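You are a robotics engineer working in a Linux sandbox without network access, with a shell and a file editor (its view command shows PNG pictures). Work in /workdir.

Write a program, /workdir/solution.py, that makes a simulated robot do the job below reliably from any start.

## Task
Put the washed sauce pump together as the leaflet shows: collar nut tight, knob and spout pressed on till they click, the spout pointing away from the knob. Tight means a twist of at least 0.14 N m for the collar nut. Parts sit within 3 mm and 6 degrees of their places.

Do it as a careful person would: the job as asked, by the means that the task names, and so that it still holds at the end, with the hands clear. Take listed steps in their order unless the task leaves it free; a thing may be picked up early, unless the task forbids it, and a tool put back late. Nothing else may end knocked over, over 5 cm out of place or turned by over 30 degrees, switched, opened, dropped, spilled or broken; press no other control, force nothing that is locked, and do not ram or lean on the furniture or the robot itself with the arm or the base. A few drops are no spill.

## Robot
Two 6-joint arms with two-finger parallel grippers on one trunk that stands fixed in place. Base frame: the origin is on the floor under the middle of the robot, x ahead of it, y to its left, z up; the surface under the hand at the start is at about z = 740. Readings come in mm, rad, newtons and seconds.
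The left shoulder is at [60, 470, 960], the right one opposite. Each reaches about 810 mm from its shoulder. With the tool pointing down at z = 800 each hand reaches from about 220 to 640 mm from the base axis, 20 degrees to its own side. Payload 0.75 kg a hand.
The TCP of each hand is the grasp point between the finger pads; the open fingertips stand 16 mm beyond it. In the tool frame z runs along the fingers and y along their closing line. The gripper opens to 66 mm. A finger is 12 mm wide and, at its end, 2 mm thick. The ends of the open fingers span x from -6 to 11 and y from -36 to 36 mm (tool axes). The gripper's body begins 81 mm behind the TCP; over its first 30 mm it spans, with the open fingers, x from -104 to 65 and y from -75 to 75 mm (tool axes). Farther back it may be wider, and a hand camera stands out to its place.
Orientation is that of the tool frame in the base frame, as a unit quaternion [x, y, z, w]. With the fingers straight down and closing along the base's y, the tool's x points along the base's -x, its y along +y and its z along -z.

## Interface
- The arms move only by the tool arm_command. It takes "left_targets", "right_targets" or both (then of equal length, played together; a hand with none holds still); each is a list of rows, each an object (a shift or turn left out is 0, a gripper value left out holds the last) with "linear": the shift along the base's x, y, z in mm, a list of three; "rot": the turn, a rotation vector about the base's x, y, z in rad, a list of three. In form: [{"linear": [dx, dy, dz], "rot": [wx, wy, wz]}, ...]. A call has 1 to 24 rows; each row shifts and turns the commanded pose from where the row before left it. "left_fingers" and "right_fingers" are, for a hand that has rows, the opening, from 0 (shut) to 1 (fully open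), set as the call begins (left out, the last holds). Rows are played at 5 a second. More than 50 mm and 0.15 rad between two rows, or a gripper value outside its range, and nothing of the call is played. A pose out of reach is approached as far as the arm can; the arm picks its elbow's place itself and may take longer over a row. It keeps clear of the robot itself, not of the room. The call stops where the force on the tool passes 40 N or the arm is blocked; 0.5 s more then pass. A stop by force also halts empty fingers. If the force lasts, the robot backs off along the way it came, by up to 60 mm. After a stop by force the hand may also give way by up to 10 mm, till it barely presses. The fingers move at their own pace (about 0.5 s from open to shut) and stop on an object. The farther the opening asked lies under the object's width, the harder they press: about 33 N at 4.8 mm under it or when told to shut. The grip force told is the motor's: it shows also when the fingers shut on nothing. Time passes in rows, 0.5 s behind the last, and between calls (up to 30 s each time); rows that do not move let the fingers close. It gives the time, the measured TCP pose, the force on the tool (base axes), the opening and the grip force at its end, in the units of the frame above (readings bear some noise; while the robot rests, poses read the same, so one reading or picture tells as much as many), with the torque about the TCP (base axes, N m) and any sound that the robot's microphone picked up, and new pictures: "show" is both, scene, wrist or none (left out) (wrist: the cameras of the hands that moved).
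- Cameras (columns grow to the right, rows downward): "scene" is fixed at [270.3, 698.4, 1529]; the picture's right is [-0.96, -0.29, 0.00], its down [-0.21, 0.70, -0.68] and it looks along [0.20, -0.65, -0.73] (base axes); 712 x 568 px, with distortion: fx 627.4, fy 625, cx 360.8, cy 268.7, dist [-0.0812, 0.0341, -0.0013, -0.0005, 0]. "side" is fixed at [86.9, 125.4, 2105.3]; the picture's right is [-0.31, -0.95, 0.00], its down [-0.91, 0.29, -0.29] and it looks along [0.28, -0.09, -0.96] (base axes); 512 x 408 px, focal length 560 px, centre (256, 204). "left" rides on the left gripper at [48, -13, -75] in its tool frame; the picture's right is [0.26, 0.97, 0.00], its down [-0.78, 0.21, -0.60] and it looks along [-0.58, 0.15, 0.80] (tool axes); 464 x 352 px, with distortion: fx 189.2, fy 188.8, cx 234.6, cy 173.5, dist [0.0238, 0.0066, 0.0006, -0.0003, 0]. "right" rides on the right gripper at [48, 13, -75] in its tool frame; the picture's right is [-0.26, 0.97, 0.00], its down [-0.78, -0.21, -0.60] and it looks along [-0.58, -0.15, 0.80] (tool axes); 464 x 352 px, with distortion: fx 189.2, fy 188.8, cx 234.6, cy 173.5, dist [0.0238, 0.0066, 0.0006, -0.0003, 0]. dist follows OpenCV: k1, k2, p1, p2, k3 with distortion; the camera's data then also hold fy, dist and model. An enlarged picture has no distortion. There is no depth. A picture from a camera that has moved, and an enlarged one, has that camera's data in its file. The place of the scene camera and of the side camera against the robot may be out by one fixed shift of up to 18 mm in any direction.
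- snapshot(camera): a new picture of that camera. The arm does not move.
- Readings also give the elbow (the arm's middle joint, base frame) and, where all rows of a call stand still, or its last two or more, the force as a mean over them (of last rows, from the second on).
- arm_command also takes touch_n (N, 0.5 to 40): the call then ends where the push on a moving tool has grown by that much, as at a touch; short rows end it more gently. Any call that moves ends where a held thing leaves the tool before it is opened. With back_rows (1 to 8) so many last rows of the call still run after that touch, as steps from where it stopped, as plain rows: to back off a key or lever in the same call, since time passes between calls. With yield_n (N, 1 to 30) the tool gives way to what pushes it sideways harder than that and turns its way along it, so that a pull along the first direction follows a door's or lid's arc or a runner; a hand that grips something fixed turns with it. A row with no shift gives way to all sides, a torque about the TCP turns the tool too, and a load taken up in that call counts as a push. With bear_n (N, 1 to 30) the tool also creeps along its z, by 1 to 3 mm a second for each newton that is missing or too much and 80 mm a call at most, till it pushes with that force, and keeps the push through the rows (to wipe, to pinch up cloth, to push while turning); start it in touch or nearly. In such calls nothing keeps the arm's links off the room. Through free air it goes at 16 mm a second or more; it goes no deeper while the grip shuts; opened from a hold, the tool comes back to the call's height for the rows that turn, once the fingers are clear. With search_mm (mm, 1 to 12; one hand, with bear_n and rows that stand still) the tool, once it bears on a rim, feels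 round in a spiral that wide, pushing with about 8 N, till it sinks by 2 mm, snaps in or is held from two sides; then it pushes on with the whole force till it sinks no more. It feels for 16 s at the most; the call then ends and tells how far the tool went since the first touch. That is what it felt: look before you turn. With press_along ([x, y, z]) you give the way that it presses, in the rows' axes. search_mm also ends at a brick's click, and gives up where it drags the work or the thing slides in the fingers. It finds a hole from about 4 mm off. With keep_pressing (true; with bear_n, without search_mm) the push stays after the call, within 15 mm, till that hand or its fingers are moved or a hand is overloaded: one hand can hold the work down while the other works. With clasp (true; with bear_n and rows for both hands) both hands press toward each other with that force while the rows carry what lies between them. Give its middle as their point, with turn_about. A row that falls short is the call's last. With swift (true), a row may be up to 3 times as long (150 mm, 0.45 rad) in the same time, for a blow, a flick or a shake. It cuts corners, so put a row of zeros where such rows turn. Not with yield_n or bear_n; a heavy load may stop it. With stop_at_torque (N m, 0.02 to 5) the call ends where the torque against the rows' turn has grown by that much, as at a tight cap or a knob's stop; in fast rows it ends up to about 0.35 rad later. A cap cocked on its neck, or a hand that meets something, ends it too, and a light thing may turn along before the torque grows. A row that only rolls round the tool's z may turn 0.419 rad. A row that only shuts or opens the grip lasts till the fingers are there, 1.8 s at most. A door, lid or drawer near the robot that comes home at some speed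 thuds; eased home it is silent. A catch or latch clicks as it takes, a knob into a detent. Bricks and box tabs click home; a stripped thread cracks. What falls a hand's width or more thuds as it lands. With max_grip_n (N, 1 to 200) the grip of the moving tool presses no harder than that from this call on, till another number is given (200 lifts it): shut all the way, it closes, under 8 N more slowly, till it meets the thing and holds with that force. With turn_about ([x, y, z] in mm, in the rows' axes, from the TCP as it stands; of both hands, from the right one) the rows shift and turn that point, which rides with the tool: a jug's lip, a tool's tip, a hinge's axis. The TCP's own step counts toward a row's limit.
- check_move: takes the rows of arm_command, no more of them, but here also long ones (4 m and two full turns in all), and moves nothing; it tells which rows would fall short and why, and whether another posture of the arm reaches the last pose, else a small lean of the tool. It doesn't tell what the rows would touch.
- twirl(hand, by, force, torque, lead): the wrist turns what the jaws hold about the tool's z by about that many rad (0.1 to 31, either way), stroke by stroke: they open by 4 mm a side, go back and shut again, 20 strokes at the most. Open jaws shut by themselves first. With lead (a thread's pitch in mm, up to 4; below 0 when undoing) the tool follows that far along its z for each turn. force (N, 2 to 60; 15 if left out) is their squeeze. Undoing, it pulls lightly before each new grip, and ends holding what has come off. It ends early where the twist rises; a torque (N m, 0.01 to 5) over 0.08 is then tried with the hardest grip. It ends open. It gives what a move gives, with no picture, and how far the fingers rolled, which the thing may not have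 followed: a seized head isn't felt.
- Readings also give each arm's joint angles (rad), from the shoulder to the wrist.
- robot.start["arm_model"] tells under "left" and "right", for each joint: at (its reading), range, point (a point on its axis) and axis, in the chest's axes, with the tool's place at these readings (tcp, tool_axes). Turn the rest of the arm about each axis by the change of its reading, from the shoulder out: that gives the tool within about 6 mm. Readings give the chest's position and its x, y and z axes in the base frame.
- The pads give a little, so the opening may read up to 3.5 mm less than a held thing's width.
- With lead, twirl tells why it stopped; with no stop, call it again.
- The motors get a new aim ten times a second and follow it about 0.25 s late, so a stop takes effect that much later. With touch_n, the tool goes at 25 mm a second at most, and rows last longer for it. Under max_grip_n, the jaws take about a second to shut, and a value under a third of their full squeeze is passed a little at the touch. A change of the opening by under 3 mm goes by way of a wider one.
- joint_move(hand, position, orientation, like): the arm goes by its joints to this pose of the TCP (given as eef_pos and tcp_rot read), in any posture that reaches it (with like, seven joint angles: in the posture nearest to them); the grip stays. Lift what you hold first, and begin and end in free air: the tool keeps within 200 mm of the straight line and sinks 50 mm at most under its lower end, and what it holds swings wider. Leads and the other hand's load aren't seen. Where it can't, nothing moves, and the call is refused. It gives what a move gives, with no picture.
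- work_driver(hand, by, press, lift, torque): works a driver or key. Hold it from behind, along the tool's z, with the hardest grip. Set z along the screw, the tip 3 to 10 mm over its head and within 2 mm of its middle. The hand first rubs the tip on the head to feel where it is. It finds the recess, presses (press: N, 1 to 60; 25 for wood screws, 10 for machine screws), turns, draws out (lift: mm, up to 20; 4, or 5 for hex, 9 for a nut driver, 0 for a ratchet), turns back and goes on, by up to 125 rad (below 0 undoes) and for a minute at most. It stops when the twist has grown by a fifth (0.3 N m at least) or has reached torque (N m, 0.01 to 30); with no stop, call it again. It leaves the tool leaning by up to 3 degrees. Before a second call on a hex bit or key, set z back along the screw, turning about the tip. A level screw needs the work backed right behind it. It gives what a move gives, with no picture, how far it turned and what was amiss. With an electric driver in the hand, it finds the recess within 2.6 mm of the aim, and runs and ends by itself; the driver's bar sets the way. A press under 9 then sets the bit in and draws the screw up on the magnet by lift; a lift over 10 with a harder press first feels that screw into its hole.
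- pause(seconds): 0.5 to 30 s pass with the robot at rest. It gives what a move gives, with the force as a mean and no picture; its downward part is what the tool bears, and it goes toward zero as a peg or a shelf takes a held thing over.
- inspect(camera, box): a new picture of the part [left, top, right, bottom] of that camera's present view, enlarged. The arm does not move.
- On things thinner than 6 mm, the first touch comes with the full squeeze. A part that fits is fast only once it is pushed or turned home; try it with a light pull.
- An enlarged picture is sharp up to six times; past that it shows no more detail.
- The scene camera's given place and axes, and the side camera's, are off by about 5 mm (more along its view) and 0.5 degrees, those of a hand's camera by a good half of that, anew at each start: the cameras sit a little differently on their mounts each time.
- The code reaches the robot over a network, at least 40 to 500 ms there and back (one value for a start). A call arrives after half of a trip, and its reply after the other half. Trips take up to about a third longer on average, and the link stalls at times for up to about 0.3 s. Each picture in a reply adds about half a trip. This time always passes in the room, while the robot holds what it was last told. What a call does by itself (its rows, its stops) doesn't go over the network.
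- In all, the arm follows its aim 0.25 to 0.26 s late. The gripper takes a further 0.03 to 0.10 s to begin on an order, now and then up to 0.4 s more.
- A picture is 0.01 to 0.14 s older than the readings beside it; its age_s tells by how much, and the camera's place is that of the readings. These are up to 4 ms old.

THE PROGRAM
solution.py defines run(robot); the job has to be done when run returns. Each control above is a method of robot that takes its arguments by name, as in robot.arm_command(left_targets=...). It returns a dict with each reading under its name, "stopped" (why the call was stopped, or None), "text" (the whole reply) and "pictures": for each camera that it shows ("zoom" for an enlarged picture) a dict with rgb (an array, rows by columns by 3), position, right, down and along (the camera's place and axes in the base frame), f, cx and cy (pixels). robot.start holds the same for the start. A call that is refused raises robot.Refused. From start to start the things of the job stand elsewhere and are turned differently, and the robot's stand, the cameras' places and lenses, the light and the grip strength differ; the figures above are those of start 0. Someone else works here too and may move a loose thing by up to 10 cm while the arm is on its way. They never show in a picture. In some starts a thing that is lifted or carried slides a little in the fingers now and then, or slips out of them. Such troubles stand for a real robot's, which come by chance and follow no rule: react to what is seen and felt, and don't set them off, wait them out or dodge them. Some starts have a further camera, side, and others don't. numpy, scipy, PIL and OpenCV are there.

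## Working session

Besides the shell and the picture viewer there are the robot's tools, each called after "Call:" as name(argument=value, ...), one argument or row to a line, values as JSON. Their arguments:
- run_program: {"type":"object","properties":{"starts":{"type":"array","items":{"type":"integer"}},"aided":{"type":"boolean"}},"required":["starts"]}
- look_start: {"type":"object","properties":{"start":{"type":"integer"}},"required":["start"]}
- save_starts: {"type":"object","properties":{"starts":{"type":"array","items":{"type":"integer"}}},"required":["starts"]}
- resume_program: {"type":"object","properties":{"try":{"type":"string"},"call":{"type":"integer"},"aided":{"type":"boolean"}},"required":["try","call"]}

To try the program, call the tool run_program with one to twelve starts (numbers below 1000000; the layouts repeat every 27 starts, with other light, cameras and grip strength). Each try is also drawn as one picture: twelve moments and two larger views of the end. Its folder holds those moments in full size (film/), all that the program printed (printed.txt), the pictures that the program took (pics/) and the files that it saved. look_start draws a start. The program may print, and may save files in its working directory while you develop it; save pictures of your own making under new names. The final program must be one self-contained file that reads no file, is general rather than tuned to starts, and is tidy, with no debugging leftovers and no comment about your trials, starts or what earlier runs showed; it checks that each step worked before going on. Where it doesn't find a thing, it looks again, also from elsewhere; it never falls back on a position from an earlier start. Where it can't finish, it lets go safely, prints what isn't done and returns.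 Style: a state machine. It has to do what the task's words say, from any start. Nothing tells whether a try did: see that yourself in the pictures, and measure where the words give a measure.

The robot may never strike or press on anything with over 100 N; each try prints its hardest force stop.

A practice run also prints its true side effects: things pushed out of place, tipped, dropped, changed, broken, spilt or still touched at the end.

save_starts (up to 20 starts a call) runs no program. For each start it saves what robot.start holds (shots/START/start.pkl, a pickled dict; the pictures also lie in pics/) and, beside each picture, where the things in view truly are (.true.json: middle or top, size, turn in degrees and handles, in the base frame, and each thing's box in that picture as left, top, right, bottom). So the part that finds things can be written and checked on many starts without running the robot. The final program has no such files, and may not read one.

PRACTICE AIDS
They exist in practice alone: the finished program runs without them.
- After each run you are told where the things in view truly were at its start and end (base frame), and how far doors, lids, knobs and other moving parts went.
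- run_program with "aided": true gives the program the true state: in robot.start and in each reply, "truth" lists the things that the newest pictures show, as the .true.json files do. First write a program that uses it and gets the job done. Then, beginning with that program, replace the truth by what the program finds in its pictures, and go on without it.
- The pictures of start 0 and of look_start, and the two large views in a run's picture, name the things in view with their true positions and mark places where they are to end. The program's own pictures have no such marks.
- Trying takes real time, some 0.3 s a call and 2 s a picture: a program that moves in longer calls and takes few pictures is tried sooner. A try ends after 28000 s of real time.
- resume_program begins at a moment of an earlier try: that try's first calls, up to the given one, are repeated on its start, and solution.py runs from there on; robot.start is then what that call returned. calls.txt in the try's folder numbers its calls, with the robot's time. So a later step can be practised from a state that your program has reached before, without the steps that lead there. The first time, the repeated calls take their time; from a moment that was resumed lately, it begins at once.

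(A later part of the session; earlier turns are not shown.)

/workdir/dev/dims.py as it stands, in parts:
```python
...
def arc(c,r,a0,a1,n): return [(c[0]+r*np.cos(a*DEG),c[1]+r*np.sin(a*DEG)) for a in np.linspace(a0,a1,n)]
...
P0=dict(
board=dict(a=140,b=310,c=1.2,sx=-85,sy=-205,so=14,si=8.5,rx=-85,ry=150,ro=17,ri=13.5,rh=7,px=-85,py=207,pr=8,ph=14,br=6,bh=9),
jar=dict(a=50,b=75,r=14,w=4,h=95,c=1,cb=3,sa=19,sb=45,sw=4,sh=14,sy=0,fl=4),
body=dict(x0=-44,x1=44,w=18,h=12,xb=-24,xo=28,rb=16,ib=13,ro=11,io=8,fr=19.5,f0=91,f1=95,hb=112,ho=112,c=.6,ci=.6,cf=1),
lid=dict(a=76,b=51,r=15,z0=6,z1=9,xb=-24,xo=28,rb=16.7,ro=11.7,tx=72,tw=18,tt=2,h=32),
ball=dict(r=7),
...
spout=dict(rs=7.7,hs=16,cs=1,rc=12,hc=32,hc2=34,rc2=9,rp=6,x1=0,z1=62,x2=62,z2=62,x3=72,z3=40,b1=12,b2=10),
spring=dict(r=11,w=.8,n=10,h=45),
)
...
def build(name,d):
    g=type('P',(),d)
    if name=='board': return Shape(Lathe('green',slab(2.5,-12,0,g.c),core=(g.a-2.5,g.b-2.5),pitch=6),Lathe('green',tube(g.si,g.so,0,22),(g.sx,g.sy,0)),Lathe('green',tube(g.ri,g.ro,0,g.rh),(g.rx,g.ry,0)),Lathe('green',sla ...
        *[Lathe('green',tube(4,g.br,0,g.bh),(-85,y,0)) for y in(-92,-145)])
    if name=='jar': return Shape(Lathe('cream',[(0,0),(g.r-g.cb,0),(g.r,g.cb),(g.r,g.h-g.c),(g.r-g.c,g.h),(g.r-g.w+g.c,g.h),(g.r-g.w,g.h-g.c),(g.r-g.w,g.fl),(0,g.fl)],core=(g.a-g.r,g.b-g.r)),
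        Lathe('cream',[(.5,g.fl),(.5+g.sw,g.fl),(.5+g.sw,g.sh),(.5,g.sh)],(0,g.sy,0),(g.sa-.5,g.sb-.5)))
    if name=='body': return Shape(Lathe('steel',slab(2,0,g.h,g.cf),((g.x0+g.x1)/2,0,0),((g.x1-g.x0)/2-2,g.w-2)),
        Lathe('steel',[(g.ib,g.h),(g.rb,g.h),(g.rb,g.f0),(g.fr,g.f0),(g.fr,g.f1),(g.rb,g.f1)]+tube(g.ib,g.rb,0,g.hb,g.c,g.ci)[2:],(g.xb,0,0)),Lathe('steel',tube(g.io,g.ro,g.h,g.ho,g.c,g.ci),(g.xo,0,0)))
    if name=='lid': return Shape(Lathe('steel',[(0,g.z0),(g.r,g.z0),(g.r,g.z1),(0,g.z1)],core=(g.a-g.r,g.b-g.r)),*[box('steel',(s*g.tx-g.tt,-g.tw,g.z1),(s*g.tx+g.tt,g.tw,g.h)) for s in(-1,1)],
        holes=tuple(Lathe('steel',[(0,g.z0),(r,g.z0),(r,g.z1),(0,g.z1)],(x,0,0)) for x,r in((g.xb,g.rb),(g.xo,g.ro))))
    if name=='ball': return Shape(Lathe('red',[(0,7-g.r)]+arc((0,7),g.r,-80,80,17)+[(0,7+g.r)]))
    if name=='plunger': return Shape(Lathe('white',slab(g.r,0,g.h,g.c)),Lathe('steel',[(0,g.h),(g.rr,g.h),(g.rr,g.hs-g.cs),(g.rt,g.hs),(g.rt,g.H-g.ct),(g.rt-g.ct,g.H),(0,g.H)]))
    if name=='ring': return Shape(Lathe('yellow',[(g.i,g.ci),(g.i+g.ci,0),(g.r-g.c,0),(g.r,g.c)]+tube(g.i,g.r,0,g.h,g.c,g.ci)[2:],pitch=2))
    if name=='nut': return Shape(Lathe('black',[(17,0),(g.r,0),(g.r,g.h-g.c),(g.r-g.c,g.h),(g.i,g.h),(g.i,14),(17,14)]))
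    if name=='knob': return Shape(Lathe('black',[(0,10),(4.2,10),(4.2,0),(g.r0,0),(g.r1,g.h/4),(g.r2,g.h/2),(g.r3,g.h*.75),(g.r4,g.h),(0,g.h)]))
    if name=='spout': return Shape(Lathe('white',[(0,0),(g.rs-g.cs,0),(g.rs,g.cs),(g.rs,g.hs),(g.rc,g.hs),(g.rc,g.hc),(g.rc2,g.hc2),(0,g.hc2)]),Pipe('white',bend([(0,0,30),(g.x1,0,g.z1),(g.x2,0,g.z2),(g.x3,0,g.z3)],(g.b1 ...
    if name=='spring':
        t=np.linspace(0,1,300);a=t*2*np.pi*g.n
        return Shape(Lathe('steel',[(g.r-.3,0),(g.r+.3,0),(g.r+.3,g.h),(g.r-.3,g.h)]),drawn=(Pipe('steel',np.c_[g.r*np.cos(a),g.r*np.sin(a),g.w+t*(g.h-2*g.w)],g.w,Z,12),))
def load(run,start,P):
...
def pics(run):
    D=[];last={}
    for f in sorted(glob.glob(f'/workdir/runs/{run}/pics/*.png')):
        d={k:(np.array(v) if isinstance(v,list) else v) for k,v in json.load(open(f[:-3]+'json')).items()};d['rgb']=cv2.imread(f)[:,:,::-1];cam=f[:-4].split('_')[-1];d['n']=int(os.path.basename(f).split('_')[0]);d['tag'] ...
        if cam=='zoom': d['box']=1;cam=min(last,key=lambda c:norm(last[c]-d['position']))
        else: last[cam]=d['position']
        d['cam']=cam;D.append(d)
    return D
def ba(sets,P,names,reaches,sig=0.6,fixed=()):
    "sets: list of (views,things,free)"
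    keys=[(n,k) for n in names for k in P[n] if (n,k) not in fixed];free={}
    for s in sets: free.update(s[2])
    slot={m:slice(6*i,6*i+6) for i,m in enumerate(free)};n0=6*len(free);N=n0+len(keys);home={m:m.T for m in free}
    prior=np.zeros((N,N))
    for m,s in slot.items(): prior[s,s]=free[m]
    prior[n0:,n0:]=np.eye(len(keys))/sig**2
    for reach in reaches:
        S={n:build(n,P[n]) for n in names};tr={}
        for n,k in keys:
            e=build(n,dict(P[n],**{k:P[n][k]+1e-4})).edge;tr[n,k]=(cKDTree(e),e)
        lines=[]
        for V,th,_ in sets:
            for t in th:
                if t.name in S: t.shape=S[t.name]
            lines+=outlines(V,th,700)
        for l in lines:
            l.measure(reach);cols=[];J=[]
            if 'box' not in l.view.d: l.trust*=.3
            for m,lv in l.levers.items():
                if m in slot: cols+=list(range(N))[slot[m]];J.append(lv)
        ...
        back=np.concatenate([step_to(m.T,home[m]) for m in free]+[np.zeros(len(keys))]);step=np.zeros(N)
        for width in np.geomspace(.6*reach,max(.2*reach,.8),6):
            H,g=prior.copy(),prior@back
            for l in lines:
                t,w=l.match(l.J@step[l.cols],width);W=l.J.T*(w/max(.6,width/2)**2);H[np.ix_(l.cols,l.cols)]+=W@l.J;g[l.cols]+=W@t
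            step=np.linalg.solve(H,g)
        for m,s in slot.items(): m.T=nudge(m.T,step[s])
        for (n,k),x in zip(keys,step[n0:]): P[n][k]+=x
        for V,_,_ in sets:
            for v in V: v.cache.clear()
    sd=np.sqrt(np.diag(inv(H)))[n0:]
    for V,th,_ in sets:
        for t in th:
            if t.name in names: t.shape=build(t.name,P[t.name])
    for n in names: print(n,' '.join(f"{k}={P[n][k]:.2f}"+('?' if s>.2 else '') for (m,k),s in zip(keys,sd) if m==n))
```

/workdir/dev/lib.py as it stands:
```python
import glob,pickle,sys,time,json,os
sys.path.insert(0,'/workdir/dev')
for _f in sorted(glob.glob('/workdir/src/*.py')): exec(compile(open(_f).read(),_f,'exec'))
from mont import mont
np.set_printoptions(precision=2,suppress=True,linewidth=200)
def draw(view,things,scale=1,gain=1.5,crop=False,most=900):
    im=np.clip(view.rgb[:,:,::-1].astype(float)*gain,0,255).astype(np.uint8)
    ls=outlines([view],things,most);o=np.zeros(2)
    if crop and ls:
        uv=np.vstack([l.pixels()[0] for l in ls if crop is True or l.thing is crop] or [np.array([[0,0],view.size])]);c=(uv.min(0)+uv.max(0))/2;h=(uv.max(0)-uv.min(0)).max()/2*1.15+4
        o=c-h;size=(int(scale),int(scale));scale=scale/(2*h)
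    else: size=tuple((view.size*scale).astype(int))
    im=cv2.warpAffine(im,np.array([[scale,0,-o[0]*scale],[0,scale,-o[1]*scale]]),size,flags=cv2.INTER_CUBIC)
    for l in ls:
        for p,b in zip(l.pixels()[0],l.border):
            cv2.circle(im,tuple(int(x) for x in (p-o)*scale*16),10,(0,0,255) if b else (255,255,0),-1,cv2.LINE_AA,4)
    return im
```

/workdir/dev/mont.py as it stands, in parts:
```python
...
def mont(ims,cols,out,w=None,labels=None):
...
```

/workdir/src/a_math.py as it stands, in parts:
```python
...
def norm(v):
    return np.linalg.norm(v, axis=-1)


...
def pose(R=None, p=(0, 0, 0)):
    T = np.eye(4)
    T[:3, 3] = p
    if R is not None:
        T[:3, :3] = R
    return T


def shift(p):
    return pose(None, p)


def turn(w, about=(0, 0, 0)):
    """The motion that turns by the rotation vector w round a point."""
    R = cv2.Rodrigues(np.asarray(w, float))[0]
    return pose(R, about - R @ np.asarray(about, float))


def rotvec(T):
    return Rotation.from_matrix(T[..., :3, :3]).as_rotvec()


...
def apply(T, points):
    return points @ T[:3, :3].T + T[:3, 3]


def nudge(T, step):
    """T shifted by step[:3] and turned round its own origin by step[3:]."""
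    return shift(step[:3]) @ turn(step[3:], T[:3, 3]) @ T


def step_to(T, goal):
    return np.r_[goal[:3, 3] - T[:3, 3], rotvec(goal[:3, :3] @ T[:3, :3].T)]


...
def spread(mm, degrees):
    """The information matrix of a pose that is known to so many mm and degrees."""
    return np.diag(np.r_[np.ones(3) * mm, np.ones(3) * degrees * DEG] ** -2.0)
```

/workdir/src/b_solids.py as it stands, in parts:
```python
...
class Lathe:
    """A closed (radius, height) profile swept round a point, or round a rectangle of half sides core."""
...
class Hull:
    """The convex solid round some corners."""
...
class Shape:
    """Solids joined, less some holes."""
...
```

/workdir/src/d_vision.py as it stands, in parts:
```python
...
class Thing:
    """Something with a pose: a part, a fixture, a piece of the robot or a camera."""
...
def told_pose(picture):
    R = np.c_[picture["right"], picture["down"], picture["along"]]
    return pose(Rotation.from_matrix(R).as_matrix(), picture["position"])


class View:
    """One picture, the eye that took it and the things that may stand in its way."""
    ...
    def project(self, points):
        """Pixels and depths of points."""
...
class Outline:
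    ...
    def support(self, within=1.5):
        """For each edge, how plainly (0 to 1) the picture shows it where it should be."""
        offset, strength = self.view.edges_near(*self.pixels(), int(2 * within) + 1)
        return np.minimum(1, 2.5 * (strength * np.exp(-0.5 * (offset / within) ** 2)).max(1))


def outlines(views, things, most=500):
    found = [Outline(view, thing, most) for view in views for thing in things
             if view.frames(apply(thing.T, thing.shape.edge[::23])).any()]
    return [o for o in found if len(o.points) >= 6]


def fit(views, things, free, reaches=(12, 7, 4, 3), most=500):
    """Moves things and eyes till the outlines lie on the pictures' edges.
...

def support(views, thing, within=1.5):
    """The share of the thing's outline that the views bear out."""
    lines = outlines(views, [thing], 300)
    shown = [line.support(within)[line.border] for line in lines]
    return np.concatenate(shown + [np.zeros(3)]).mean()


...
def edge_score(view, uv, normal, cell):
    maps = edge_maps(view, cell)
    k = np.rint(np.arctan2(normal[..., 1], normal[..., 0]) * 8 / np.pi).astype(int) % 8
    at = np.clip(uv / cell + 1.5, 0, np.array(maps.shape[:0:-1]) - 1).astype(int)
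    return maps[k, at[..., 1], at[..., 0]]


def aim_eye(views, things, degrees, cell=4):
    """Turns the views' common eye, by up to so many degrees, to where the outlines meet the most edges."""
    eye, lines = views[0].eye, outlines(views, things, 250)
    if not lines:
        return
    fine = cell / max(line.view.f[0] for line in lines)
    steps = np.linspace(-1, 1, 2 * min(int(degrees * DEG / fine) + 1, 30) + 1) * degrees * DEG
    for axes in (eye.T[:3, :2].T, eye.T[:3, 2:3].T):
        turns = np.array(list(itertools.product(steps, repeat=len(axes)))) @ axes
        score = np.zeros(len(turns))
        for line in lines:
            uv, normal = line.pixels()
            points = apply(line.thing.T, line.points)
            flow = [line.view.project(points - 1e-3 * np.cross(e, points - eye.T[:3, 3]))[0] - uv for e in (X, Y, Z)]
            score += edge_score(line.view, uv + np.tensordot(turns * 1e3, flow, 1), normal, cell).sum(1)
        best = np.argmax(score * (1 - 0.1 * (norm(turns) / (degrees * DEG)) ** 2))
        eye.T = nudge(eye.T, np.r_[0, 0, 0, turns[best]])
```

View /workdir/v/a.png

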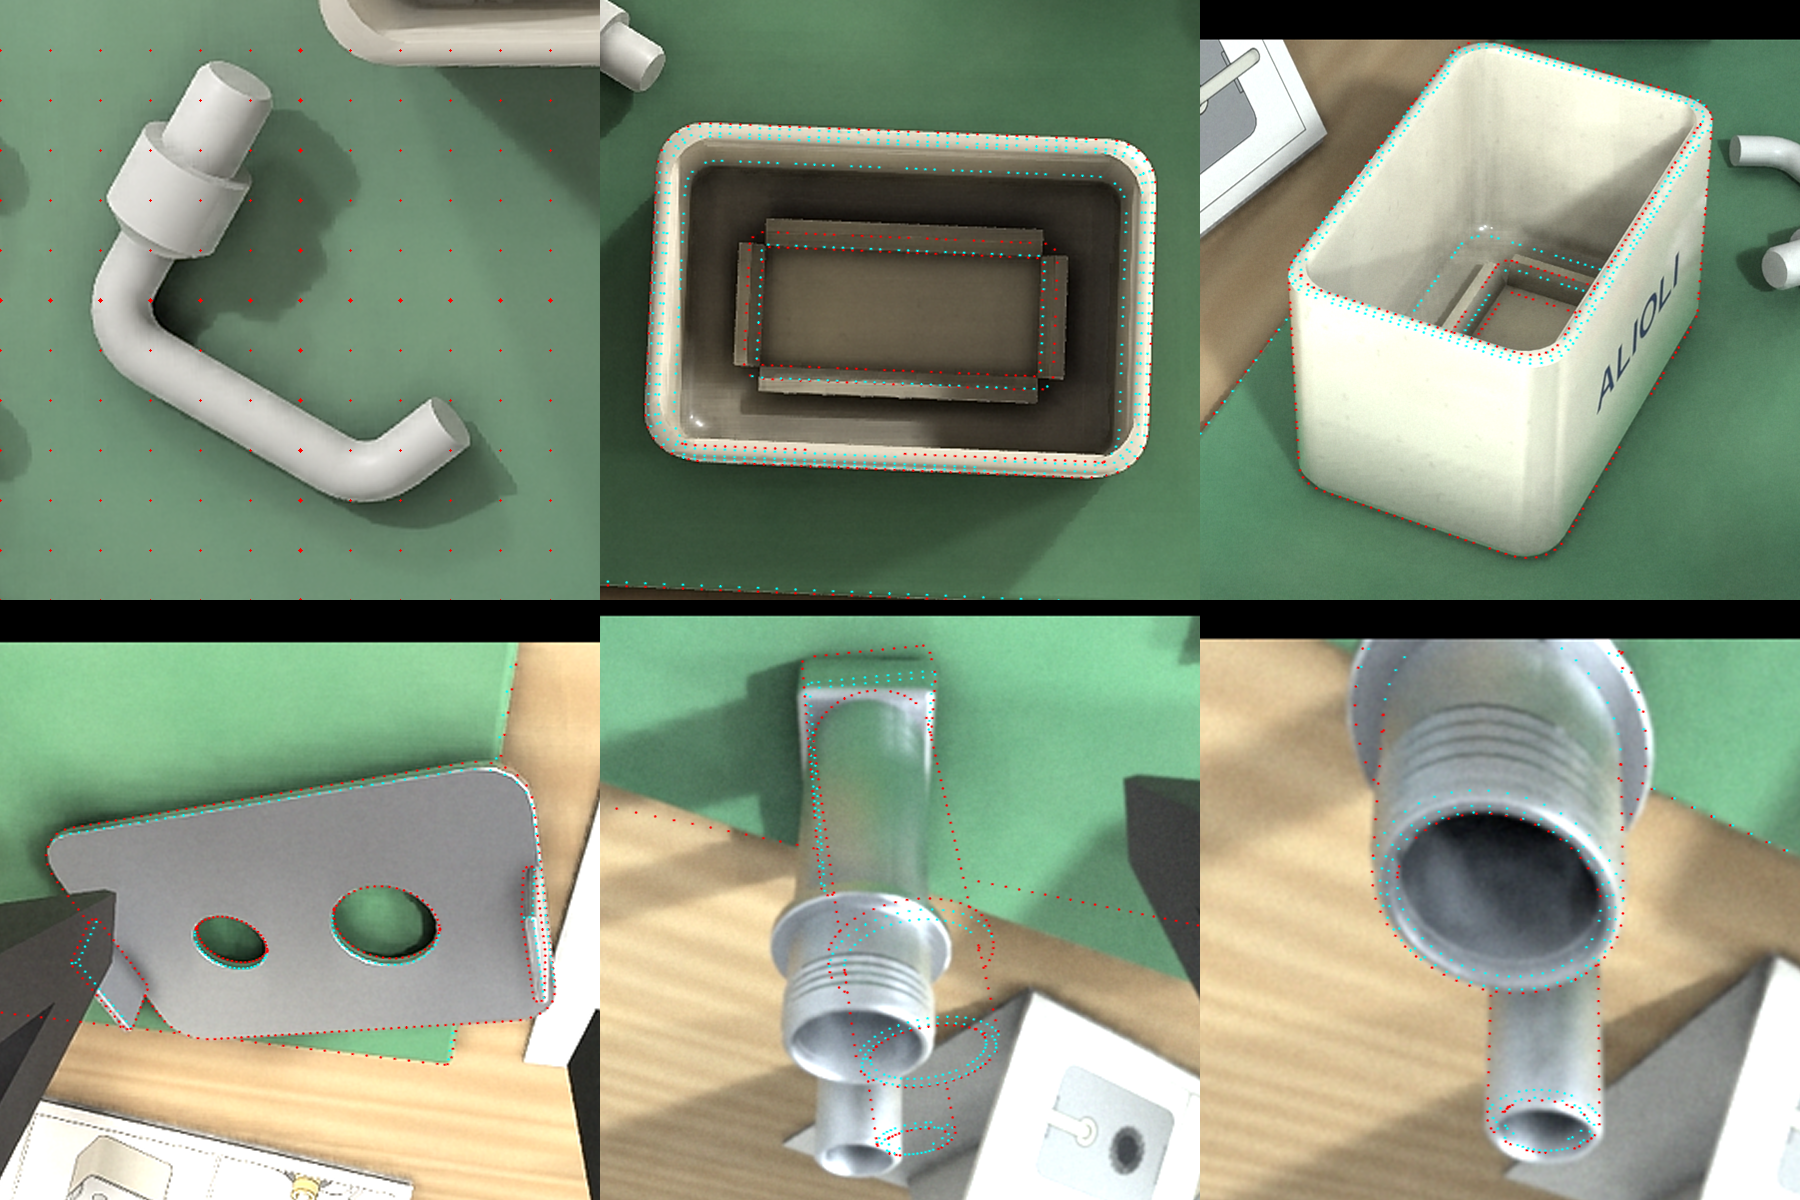

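```bash
cd /workdir; python3 - <<'E'
s=open('src/d_vision.py').read()
s=s[:s.index('def aim_eye')]
s+='''def hunt(views, things, mover, steps, cell, keep=4):
    """The few poses, out of the mover's pose nudged by each step, that put most outline on edges."""
    score = np.zeros(len(steps))
    turns, origin = Rotation.from_rotvec(steps[:, 3:]).as_matrix(), mover.T[:3, 3]
    for line in outlines(views, things, 100):
        points = apply(line.thing.T, np.vstack([line.points, line.points + 0.1 * line.way])) - origin
        for part in np.array_split(np.arange(len(steps)), len(steps) // 500 + 1):
            if mover is line.view.eye:
                moved = (points - steps[part, None, :3]) @ turns[part]
            else:
                moved = points @ turns[part].transpose(0, 2, 1) + steps[part, None, :3]
            uv, ahead = np.split(line.view.project(moved + origin)[0], 2, 1)
            found = edge_score(line.view, uv, (ahead - uv)[..., ::-1] * (1, -1), cell)
            score[part] += found @ np.where(line.border, 1, 0.3) * min(1, np.ptp(uv[0], axis=0).max() / cell / 12)
    best, size = [], steps.std(0) + 1e-9
    for i in np.argsort(-score)[:60]:
        if len(best) < keep and all(norm((steps[i] - steps[j]) / size) > 0.7 for j in best):
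            best.append(i)
    return [nudge(mover.T, steps[i]) for i in best]


def scatter(n, mm, degrees):
    """Steps strewn evenly up to these limits; the first is no step."""
    even = (np.outer(np.arange(n), np.sqrt([7, 11, 13, 2, 3, 5])) + 0.5) % 1 * 2 - 1
    return even * np.r_[np.ones(3) * mm, np.ones(3) * degrees * DEG]


def best_fit(views, things, mover, poses, known, reaches=(12, 7, 4, 3)):
    """Fits the mover from each of these poses and keeps the one that the pictures bear out best."""
    results = []
    for mover.T in poses:
        fit(views, things, {mover: known}, reaches, 250)
        results.append((support(views, things), mover.T))
    share, mover.T = max(results, key=lambda r: r[0])
    return share
'''
s=s.replace('''def support(views, thing, within=1.5):
    """The share of the thing's outline that the views bear out."""
    lines = outlines(views, [thing], 300)''','''def support(views, things, within=1.5):
    """The share of the things' outlines that the views bear out."""
    lines = outlines(views, things, 250)''')
open('src/d_vision.py','w').write(s)
s=open('dev/dims.py').read()
s=s.replace("""Lathe('cream',[(.5,g.fl),(.5+g.sw,g.fl),(.5+g.sw,g.sh),(.5,g.sh)],(0,g.sy,0),(g.sa-.5,g.sb-.5)))""","""*[Hull('cream',[(s*(a+u),v*b,z)[::1] if k==0 else (v*b,s*(a+u),z) for v in(-1,1) for u,z in((0,g.fl),(0,g.s1),(g.u2,g.sh),(g.sw,g.s3),(g.sw-.1,g.fl))]) for s in(-1,1) for k,(a,b) in enumerate(((g.sa,g.sb),(g.sb,g.sa)))])""")
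s=s.replace("sw=4,sh=14,sy=0,fl=4","s1=12,u2=4.5,sh=21,sw=7.5,s3=19.5,fl=5")
open('dev/dims.py','w').write(s)
E
cat > /tmp/t.py <<'E'
import sys;sys.path.insert(0,'dev')
from dims import *
P=P0
P['board'].update(sy=-201,ry=162,py=222,pr=7,so=13.5,si=8)
P['body'].update(f0=83,f1=86,xo=30.5,xb=-24.5,w=17,c=1,ci=1.2,ib=13,ho=112,rb=16.3,fr=19.5)
P['lid'].update(z0=7,z1=10,h=30,tx=73,tt=1.5,xo=29,xb=-26,tw=17.5,rb=17.3,ro=12.5)
P['jar'].update(sa=19,sb=44.7,w=5.5,c=1.5,r=15)
P['spout'].update(hs=18,hc=35,hc2=37,rc2=9.5,z1=62,x2=64,z2=62,x3=71,z3=42,b1=13,b2=10)
sets=[]
for run,st,sp in(('006_start2',2,(-30,464,-77)),('006_start32',32,(145,471,-229))):
    views,things=load(run,st,P)
    if st==2: views=[v for v in views if v.d['cam']!='scene']+load('007_start2',2,P)[0]
    N={t.name:t for t in things}
    fx=[t for t in things if t.name not in('spout','spring')]
    for v in views: v.screens=fx
    for cam in('scene','side'):
        V=[v for v in views if v.d['cam']==cam];e=V[0].eye;T0=e.T
        for v in V: v.eye=e
        s=best_fit(V[:1],fx,e,hunt(V[:1],fx,e,scatter(2000,0,2),3),spread(10,1),(5,3));fit(V,fx,{e:spread(10,1)});print(step_to(T0,e.T),s)
        for w in V: w.cache.clear()
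    t=N['spout'];V=[v for v in views if v.d['tag']=='pump spout' and v.d['cam']=='side'];c=[]
    for r in(-103,103):
        t.T=shift([*sp[1:],764])@turn(Z*sp[0]*DEG)@turn(X*r*DEG)@shift(-t.shape.middle);c+=hunt(V,[t],t,scatter(2000,(5,5,0),(0,0,8)),6,2)
    print('spout',best_fit(V,[t],t,c,spread((3,3,.5),3)))
    corr={};good=[]
    for v in views:
        h=v.d['cam']
        if h in('left','right') and 'box' not in v.d:
            e=v.eye;T0=e.T;V=[w for w in views if w.eye is e];t0=time.time()
            if h in corr: e.T=T0@corr[h]
            sc=best_fit([v],fx,e,hunt([v],fx,e,scatter(3000,8,3) if h in corr else scatter(8000,8,11),4 if h in corr else 6),spread(10,2),(8,5,3));fit(V,fx,{e:spread(5,1)})
            sc=support([v],fx)
            if sc>.5: corr[h]=inv(T0)@e.T;good.append(e)
            if 'T' in v.d:
                T=v.d['T'][h];E=inv(T)@e.T@inv(T0)@T
                print(h,v.d['tag'],v.d['q'][h],E[:3,3],rotvec(E)/DEG,'%.2f %.1f'%(sc,time.time()-t0))
            for w in V: w.cache.clear()
    views=[v for v in views if v.d['cam'] in('scene','side') or v.eye in good]
    for v in views: v.cache.clear();v.screens=things
    sets.append((views,things))
pickle.dump((sets,P),open('/tmp/s2.pkl','wb'))
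E
python3 /tmp/t.py
```

```text
[-12.74  -7.51 -16.82  -0.    -0.    -0.  ] 0.8739684345250174
[ -6.69  -9.66 -10.74   0.     0.     0.  ] 0.9059233165094229
spout 0.898187456785818
left lid all [ 0.32  0.7   1.09  0.02  1.52 -0.01] [ 3.59 -2.35 -0.14] [-0.4  -2.48 -5.93] 0.81 0.5
left lid all [ 0.32  0.08  2.13  0.04  0.59 -0.05] [ 5.14 -3.41 -3.04] [-0.41 -3.14 -5.56] 0.74 0.5
left spring all [ 0.95  0.73  1.04  0.02  1.55 -0.01] [ 1.08 -6.07 -2.37] [-0.09 -2.8  -5.62] 0.75 1.2
left spring all [ 0.94  0.1   2.12  0.05  0.59 -0.06] [-0.58 -6.53 -4.02] [ 0.14 -2.71 -5.65] 0.70 1.2
left plunger all [ 1.08  0.94  0.66  0.02  1.72 -0.01] [-0.15 -5.94 -4.03] [ 0.46 -2.66 -5.75] 0.81 0.9
left plunger all [ 1.08  0.21  1.96  0.04  0.64 -0.04] [ 0.18 -7.   -5.14] [ 0.25 -2.84 -5.46] 0.71 1.3
left nut all [ 0.83  0.29  1.78  0.02  1.24 -0.02] [ 0.27 -4.8  -3.93] [ 0.39 -2.27 -5.45] 0.48 1.8
left nut all [ 0.81 -0.32  2.56  0.07  0.57 -0.07] [ 1.73 -4.71 -6.05] [ 0.45 -2.78 -5.58] 0.47 1.8
left knob all [ 0.68  0.53  1.41  0.02  1.39 -0.02] [ 2.82 -3.3  -1.05] [-0.03 -2.8  -5.49] 0.55 1.4
left knob all [ 0.67 -0.06  2.31  0.05  0.56 -0.07] [ 2.88 -4.01 -3.13] [ 0.23 -2.86 -5.54] 0.50 1.8
right body all [ 0.52  0.42  1.55 -0.03  0.61  3.  ] [  3.96 -10.79   1.36] [ -2.98   0.33 -10.7 ] 0.48 2.2
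right body all [ 0.52  0.3   1.7   0.02  0.8  -0.01] [0.1  6.49 2.15] [  4.36  -0.44 -10.02] 0.71 1.2
right body all [ 0.52  0.41  1.62  0.04  0.44 -0.04] [ 0.7  16.91  0.85] [  2.05  -0.75 -11.6 ] 0.69 0.6
right ball all [ 0.9   0.91  0.72  0.01  1.69 -0.01] [-2.57 -2.89 -0.44] [ 4.62 -0.02 -5.44] 0.50 1.7
right ball all [ 0.9   0.2   1.99  0.03  0.62 -0.04] [-3.05  7.35  1.47] [  3.14   0.45 -10.26] 0.60 1.8
right ball all [ 0.85  0.7   1.11  0.01  1.51 -0.01] [-2.94 -0.29  1.99] [ 7.25  0.27 -5.55] 0.70 1.6
right ball all [ 0.84  0.08  2.15  0.03  0.58 -0.04] [-3.15  7.26 -0.89] [  2.96   0.67 -10.59] 0.53 1.8
right ring all [ 0.54  0.63  1.24  0.02  1.46 -0.01] [-0.97  1.1   2.09] [ 7.82 -0.43 -5.83] 0.81 0.9
right ring all [ 0.53  0.03  2.21  0.03  0.56 -0.03] [-0.59  7.65 -0.05] [  3.45   0.13 -10.96] 0.48 1.2
right ring all [ 0.68  0.6   1.28  0.01  1.43 -0.01] [-1.15 -1.9   4.5 ] [ 6.37 -1.31 -6.44] 0.55 1.2
right ring all [ 0.68  0.    2.24  0.03  0.55 -0.04] [-2.37  9.05  4.97] [  4.02  -0.07 -10.92] 0.38 1.5
right spout all [ 0.76  0.24  1.92  0.03  0.64 -0.02] [-2.35  9.42  2.17] [  3.93   0.31 -10.64] 0.53 1.6
[  5.81   9.69 -10.62  -0.01   0.     0.01] 0.8074000755788788
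[ 9.46  3.61 -2.05  0.    0.    0.  ] 0.8108695823940382
spout 0.7863935093900165
left lid all [ 0.45  0.34  1.76  0.03  0.71 -0.03] [0.49 3.09 0.96] [ 0.79 -0.33 -1.82] 0.73 0.7
left spring all [ 0.31  0.37  1.67  0.02  1.28 -0.02] [ 0.33 -0.26 -0.98] [ 0.63 -0.09 -1.4 ] 0.72 0.7
left spring all [ 0.3  -0.22  2.48  0.05  0.54 -0.06] [-1.99  0.27 -1.46] [-0.06  0.53 -2.05] 0.75 0.8
left plunger all [ 0.89  0.6   1.29  0.02  1.43 -0.02] [-0.07  0.98 -0.15] [ 1.28  0.31 -1.25] 0.58 1.6
left plunger all [ 0.9   0.    2.25  0.04  0.56 -0.04] [0.27 1.74 0.65] [ 0.18  0.14 -2.05] 0.63 1.7
left ring all [ 0.44  0.43  1.57  0.02  1.32 -0.02] [-0.95  1.52  0.75] [ 1.37 -0.05 -1.01] 0.85 0.9
left ring all [ 0.43 -0.15  2.42  0.04  0.54 -0.05] [-1.5   1.19 -0.17] [ 0.14  0.34 -2.05] 0.79 1.3
left nut all [ 1.06  0.68  1.15  0.01  1.5  -0.02] [ 0.3   1.43 -0.08] [ 1.41 -0.01 -1.17] 0.78 1.6
left nut all [ 1.06  0.07  2.17  0.04  0.57 -0.04] [ 0.45  3.31 -2.09] [ 0.89  0.48 -2.14] 0.73 1.7
left knob all [ 0.78  0.35  1.71  0.01  1.26 -0.02] [-0.13  0.11  2.15] [ 0.95 -0.29 -1.29] 0.56 1.7
left knob all [ 0.77 -0.26  2.51  0.04  0.54 -0.05] [ 1.91  0.09 -9.28] [-0.01  0.89 -2.42] 0.41 1.8
right body all [ 0.44  0.34  1.67 -0.04  0.56  3.01] [ 2.65 -1.27 -2.49] [-0.17  0.27  1.45] 0.42 1.9
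right body all [ 0.43  0.23  1.8   0.03  0.78 -0.02] [-1.56  2.27 -2.71] [ 0.58 -0.34  1.68] 0.62 0.8
right body all [ 0.43  0.33  1.73  0.06  0.4  -0.06] [-3.96  3.29 -2.04] [0.2  0.23 1.22] 0.57 0.6
right ball all [ 0.84  0.71  1.08  0.02  1.53 -0.01] [-2.06  2.06 -1.81] [ 0.8  -0.34  2.73] 0.52 1.7
right ball all [ 0.84  0.09  2.13  0.04  0.58 -0.05] [-4.2   1.47 -3.79] [0.17 0.36 2.11] 0.52 1.9
right ball all [ 0.78  0.56  1.34  0.02  1.42 -0.01] [-2.14  0.66 -3.14] [ 0.5  -0.17  1.93] 0.67 1.5
right ball all [ 0.76 -0.03  2.27  0.05  0.56 -0.06] [-2.74  1.68 -3.6 ] [ 0.37 -0.    1.78] 0.54 1.9
right ring all [ 0.74  0.34  1.71  0.02  1.26 -0.02] [-1.33  1.51 -3.25] [ 0.52 -0.45  2.08] 0.64 1.5
right ring all [ 0.73 -0.27  2.51  0.05  0.56 -0.07] [-2.95  0.94 -6.63] [-0.11  0.47  2.11] 0.49 1.8
right spout all [ 0.52  0.61  1.25  0.02  1.45 -0.02] [-1.7   1.72 -3.64] [ 0.65 -0.02  1.89] 0.71 0.9
right spout all [ 0.52  0.01  2.22  0.04  0.57 -0.05] [-1.85  1.37 -1.88] [ 0.38 -0.67  1.63] 0.70 1.2
```

```bash
cd /workdir; cat >> dev/dims.py <<'E'
def rect(v,O,U,W,rng,px=6,g=.5):
    u,w=np.meshgrid(np.arange(rng[0],rng[1],1/px),np.arange(rng[3],rng[2],-1/px));uv=v.project(O+u[...,None]*U+w[...,None]*W)[0]
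    im=cv2.remap((255*(v.rgb[:,:,::-1]/255)**g).astype('uint8'),uv.astype('f4'),None,cv2.INTER_CUBIC)
    for a in range(rng[0],rng[1],10):
        for b in range(rng[2],rng[3],10): cv2.circle(im,((a-rng[0])*px,(rng[3]-b)*px),1+(a==0 or b==0),(0,0,255) if a%50 and b%50 else (0,255,255),-1)
    return im
E
cat > /tmp/t.py <<'E'
import sys;sys.path.insert(0,'dev')
from dims import *
sets,P=pickle.load(open('/tmp/s2.pkl','rb'))
views,things=sets[0]
M={}
for h in('left','right'):
    A=np.array([inv(v.d['T'][h])@told_pose(v.d) for V,_ in sets for v in V if v.d['cam']==h and 'T' in v.d and 'box' not in v.d]);M[h]=A.mean(0);print(h,np.round(M[h][:3,3],2),np.round(rotvec(M[h]),4).tolist(),A.std(0)[:3,3])
side=[v for v in views if v.d['cam']=='side'][0].eye
D=pics('007_start2');ims=[];fx=[t for t in things if t.name not in('jar','spring')]
for i,d in enumerate(D):
    if d['n'] in(76,82):
        w=[x for x in D[:i] if x['cam']=='left'][-1]
        T=told_pose(w)@inv(M['left'])@nudge(np.eye(4),np.r_[2,-4,-3,0,-2.8*DEG,-5.6*DEG])
        v=View(d,side)
        ims.append(rect(v,T[:3,3]+(0 if d['n']==76 else 35*Z),T[:3,2],T[:3,1 if d['n']==76 else 0],(-250,30,-130 if d['n']==82 else -90,90),4))
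cv2.imwrite('v/a.png',np.vstack(ims))
ims=[(255*(d['rgb'][:,:,::-1]/255)**.5).astype('uint8') for d in D if d['n'] in(53,54,63,64)]
print([(d['n'],d['f'],d['cx'],d['cy']) for d in D if d['n'] in(53,54,63,64)])
mont(ims,2,'v/b.png',696)
E
python3 /tmp/t.py
```

```text
left [ 48.1  -12.79 -75.19] [-0.5441, -0.4182, 1.2638] [0.33 0.29 0.14]
right [ 48.27  12.82 -74.08] [-0.4485, -0.5824, 1.7588] [1.17 0.39 0.54]
[(53, 189.2, 234.6, 173.5), (54, 356.4, 232.0, 195.8), (63, 189.2, 234.6, 173.5), (64, 455.5, 230.9, 201.0)]
```

View /workdir/v/a.png

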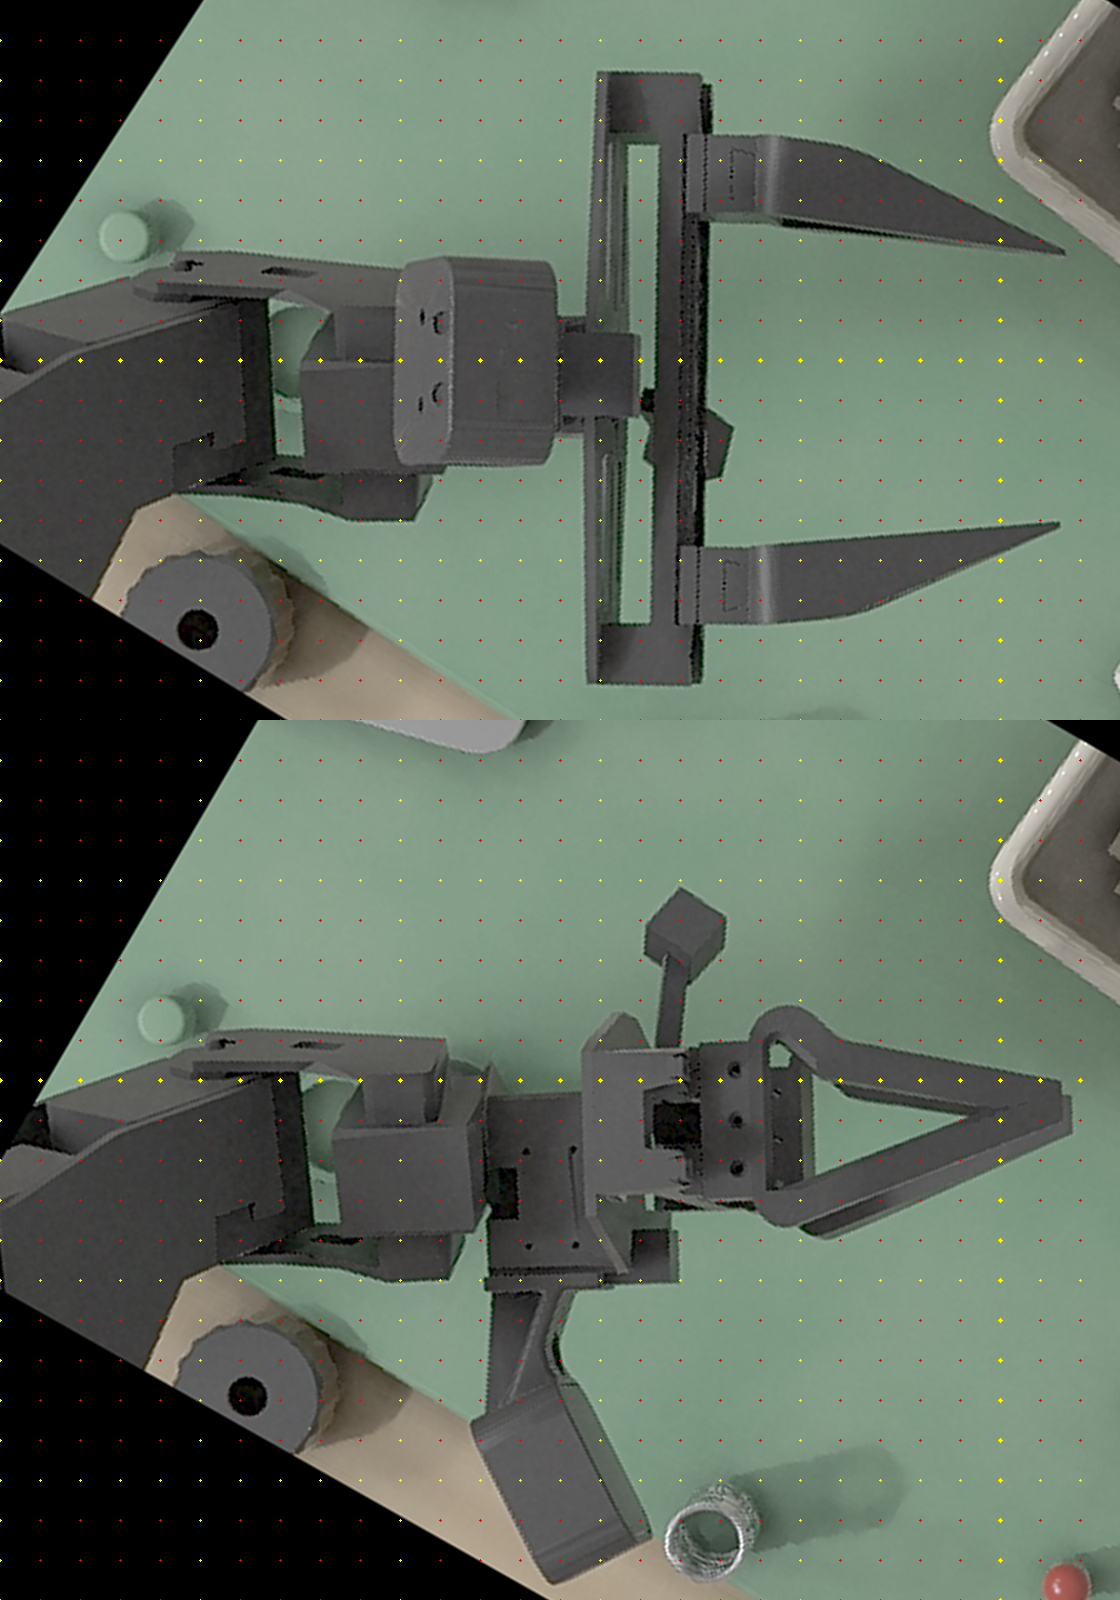

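View /workdir/v/b.png

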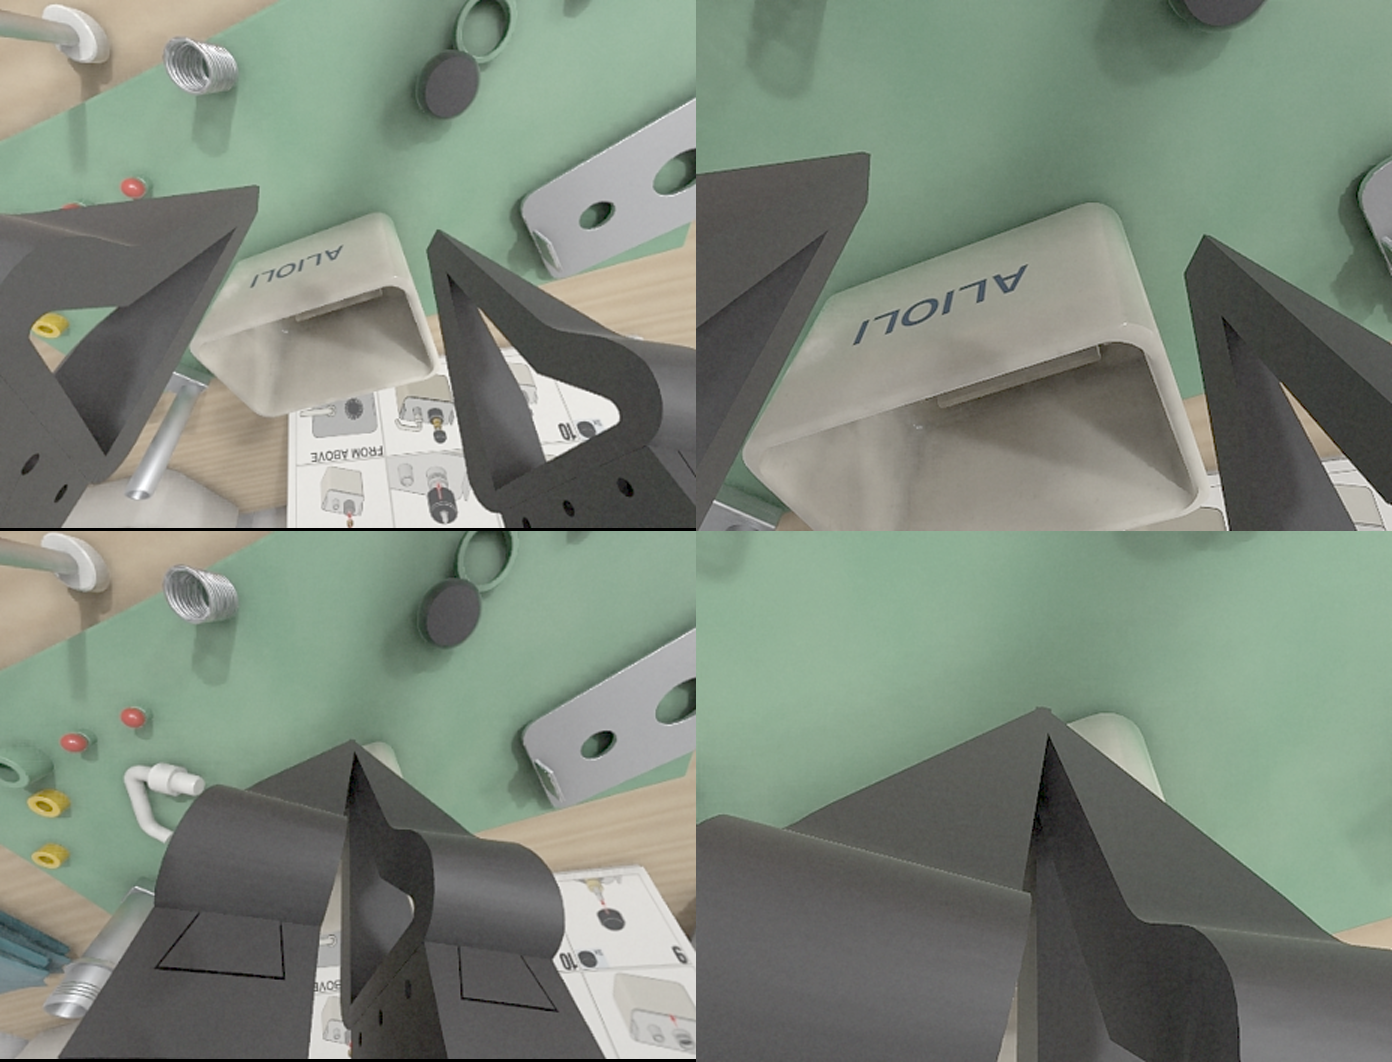

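```bash
cd /workdir; cat > /tmp/t.py <<'E'
import sys;sys.path.insert(0,'dev')
from dims import *
ims=[]
for h in('left','right'):
    A=[];I=[]
    for f in sorted(glob.glob('shots/*/start.pkl')):
        d=pickle.load(open(f,'rb'));p=d['pictures'][h]
        A.append(inv(pose(Rotation.from_quat(d[h+'_tcp_rot']).as_matrix(),d[h+'_eef_pos']))@told_pose(p));I.append(p['rgb'].max(2)<62)
    A=np.array(A);print(h,A.mean(0)[:3,3],A.std(0)[:3,3],np.round(rotvec(A).mean(0),4).tolist(),rotvec(A).std(0)/DEG)
    ims.append((np.mean(I,0)*255).astype('uint8'))
mont(ims,2,'v/a.png',696)
E
python3 /tmp/t.py
```

```text
left [ 48.29 -12.74 -75.26] [0.33 0.27 0.2 ] [-0.5438, -0.4186, 1.2639] [0.07 0.07 0.07]
right [ 48.12  12.84 -74.02] [0.95 0.98 0.2 ] [-0.4483, -0.5825, 1.7596] [0.05 0.08 0.05]
```

View /workdir/v/a.png

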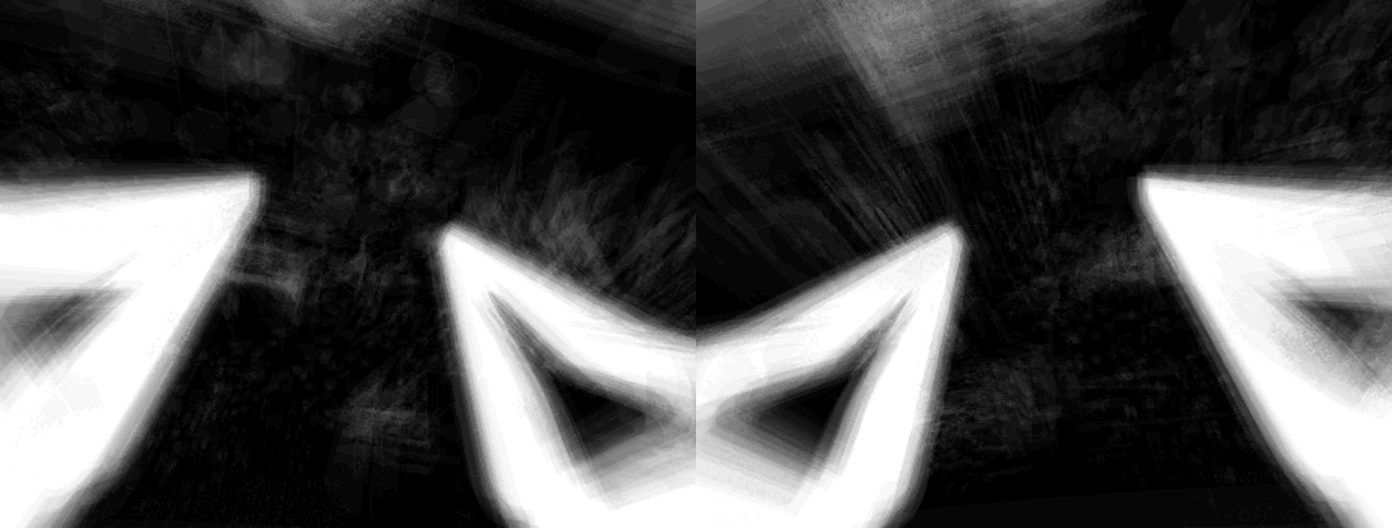

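```bash
cd /workdir; python3 - <<'E'
s=open('dev/dims.py').read()
s=s.replace("    if name=='spring':","""    if name in('finger','fingerm'):
        m=1 if name=='finger' else -1
        def pl(*xz): return Hull('black',[(x,m*y,z) for x,z in xz for y in(g.y0+g.k*(g.zt-z),min(g.y0+g.t+g.m*(g.zt-z),g.ym))],2)
        return Shape(pl((g.xf,g.zt),(g.xr,g.zt),(g.xf+g.kf*56,-40),(g.hf,-40)),pl((g.xf-3,g.zt-1),(g.xr,g.zt),(g.xr-g.kr*54,-38),(g.xr-g.kr*68,-52),(g.hr,-56),(g.hr+18*.36,-38)),
           pl((g.xf+g.kf*56-1,-40),(g.hf,-40),*arc((g.bx,g.bz),g.br,50,-70,5)),pl((-27,-54),(-20,-62),(-19,-78),(18,-78),(18,-58)))
    if name=='spring':""")
s=s.replace("spring=dict(","finger=dict(y0=0,k=.075,zt=16,t=1,m=.5,ym=27,xf=8.5,xr=-2.5,kf=.19,hf=9,kr=.367,hr=-19,bx=18,bz=-52,br=9.5),\nspring=dict(")
open('dev/dims.py','w').write(s)
E
cat > /tmp/t.py <<'E'
import sys;sys.path.insert(0,'dev')
from dims import *
P=P0;S=build('finger',P['finger'])
M={'left':shift([48.2,-12.8,-75])@turn([-0.5438,-0.4186,1.2639]),'right':shift([48.2,12.8,-75])@turn([-0.4483,-0.5825,1.7596])}
def fing(w):
    L=[Thing(S,shift(Y*w/2)),Thing(S,shift(-Y*w/2)@np.diag([1,-1,1,1.]))]
    for t in L: t.name='finger'
    return L
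sets=[]
for h in M:
    for f in sorted(glob.glob('shots/*/start.pkl'))[:24]:
        p=pickle.load(open(f,'rb'))['pictures'][h];e=Thing(None,M[h]);F=fing(66);v=View(p,e,F);v.d={'box':1}
        best_fit([v],F,e,hunt([v],F,e,scatter(600,5,0),2,2),spread(3,.1),(4,3));T=e.T;e.T=M[h];sets.append(([v],F,{e:spread(1.5,.15)},T));v.cache.clear()
D=pics('007_start2');e=Thing(None,M['left']);VV=[]
for n,w in((54,66),(57,33),(60,13.2),(64,0)):
    d=[x for x in D if x['n']==n][0];F=fing(w);v=View(d,e,F);v.d=d;VV.append((v,F))
    if n==54: best_fit([v],F,e,hunt([v],F,e,scatter(600,5,0),3,2),spread(3,.1),(4,3));T=e.T;e.T=M['left']
    sets.append(([v],F,{e:spread(1.5,.15)},T))
import dims
src=open('dev/dims.py').read();src=src[src.index('def ba('):src.index('def rect')].replace('for V,th,_ in sets','for V,th,*_ in sets').replace('for V,_,_ in sets','for V,*_ in sets').replace("    prior=np.zeros((N,N))","    for s in sets: s[0][0].eye.T=s[3]\n    prior=np.zeros((N,N))")
src=src.replace("prior[n0:,n0:]=np.eye(len(keys))/sig**2","prior[n0:,n0:]=np.diag([1/(sig*(.02 if k in('k','m','kf','kr') else 1))**2 for n,k in keys])")
exec(src)
ba(sets,P,['finger'],(8,6,5,4,3,3),fixed=[('finger','zt')]);print({k:round(float(x),3) for k,x in P['finger'].items()})
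for h,k in(('left',sets[:24]),('right',sets[24:48])):
    A=np.array([step_to(M[h],s[0][0].eye.T) for s in k]);print(A.mean(0),A.std(0))
mont([draw(v,F,1.3,2.2) for v,F in VV[::2]+[(s[0][0],s[1]) for s in(sets[0],sets[30])]],2,'v/a.png')
E
python3 /tmp/t.py
```

```text
finger y0=0.12 k=0.10 t=2.35 m=0.47 ym=22.63 xf=6.78 xr=-2.64 kf=0.22 hf=8.30 kr=0.36 hr=-18.73 bx=18.55 bz=-51.51 br=8.29
{'y0': 0.118, 'k': 0.1, 'zt': 16.0, 't': 2.345, 'm': 0.471, 'ym': 22.626, 'xf': 6.78, 'xr': -2.637, 'kf': 0.224, 'hf': 8.297, 'kr': 0.361, 'hr': -18.727, 'bx': 18.552, 'bz': -51.513, 'br': 8.29}
[-1.07 -1.27 -0.71 -0.    0.   -0.  ] [2.53 2.15 2.62 0.   0.   0.  ]
[-1.35  0.4  -0.45  0.    0.    0.  ] [2.59 1.58 2.93 0.   0.   0.  ]
```

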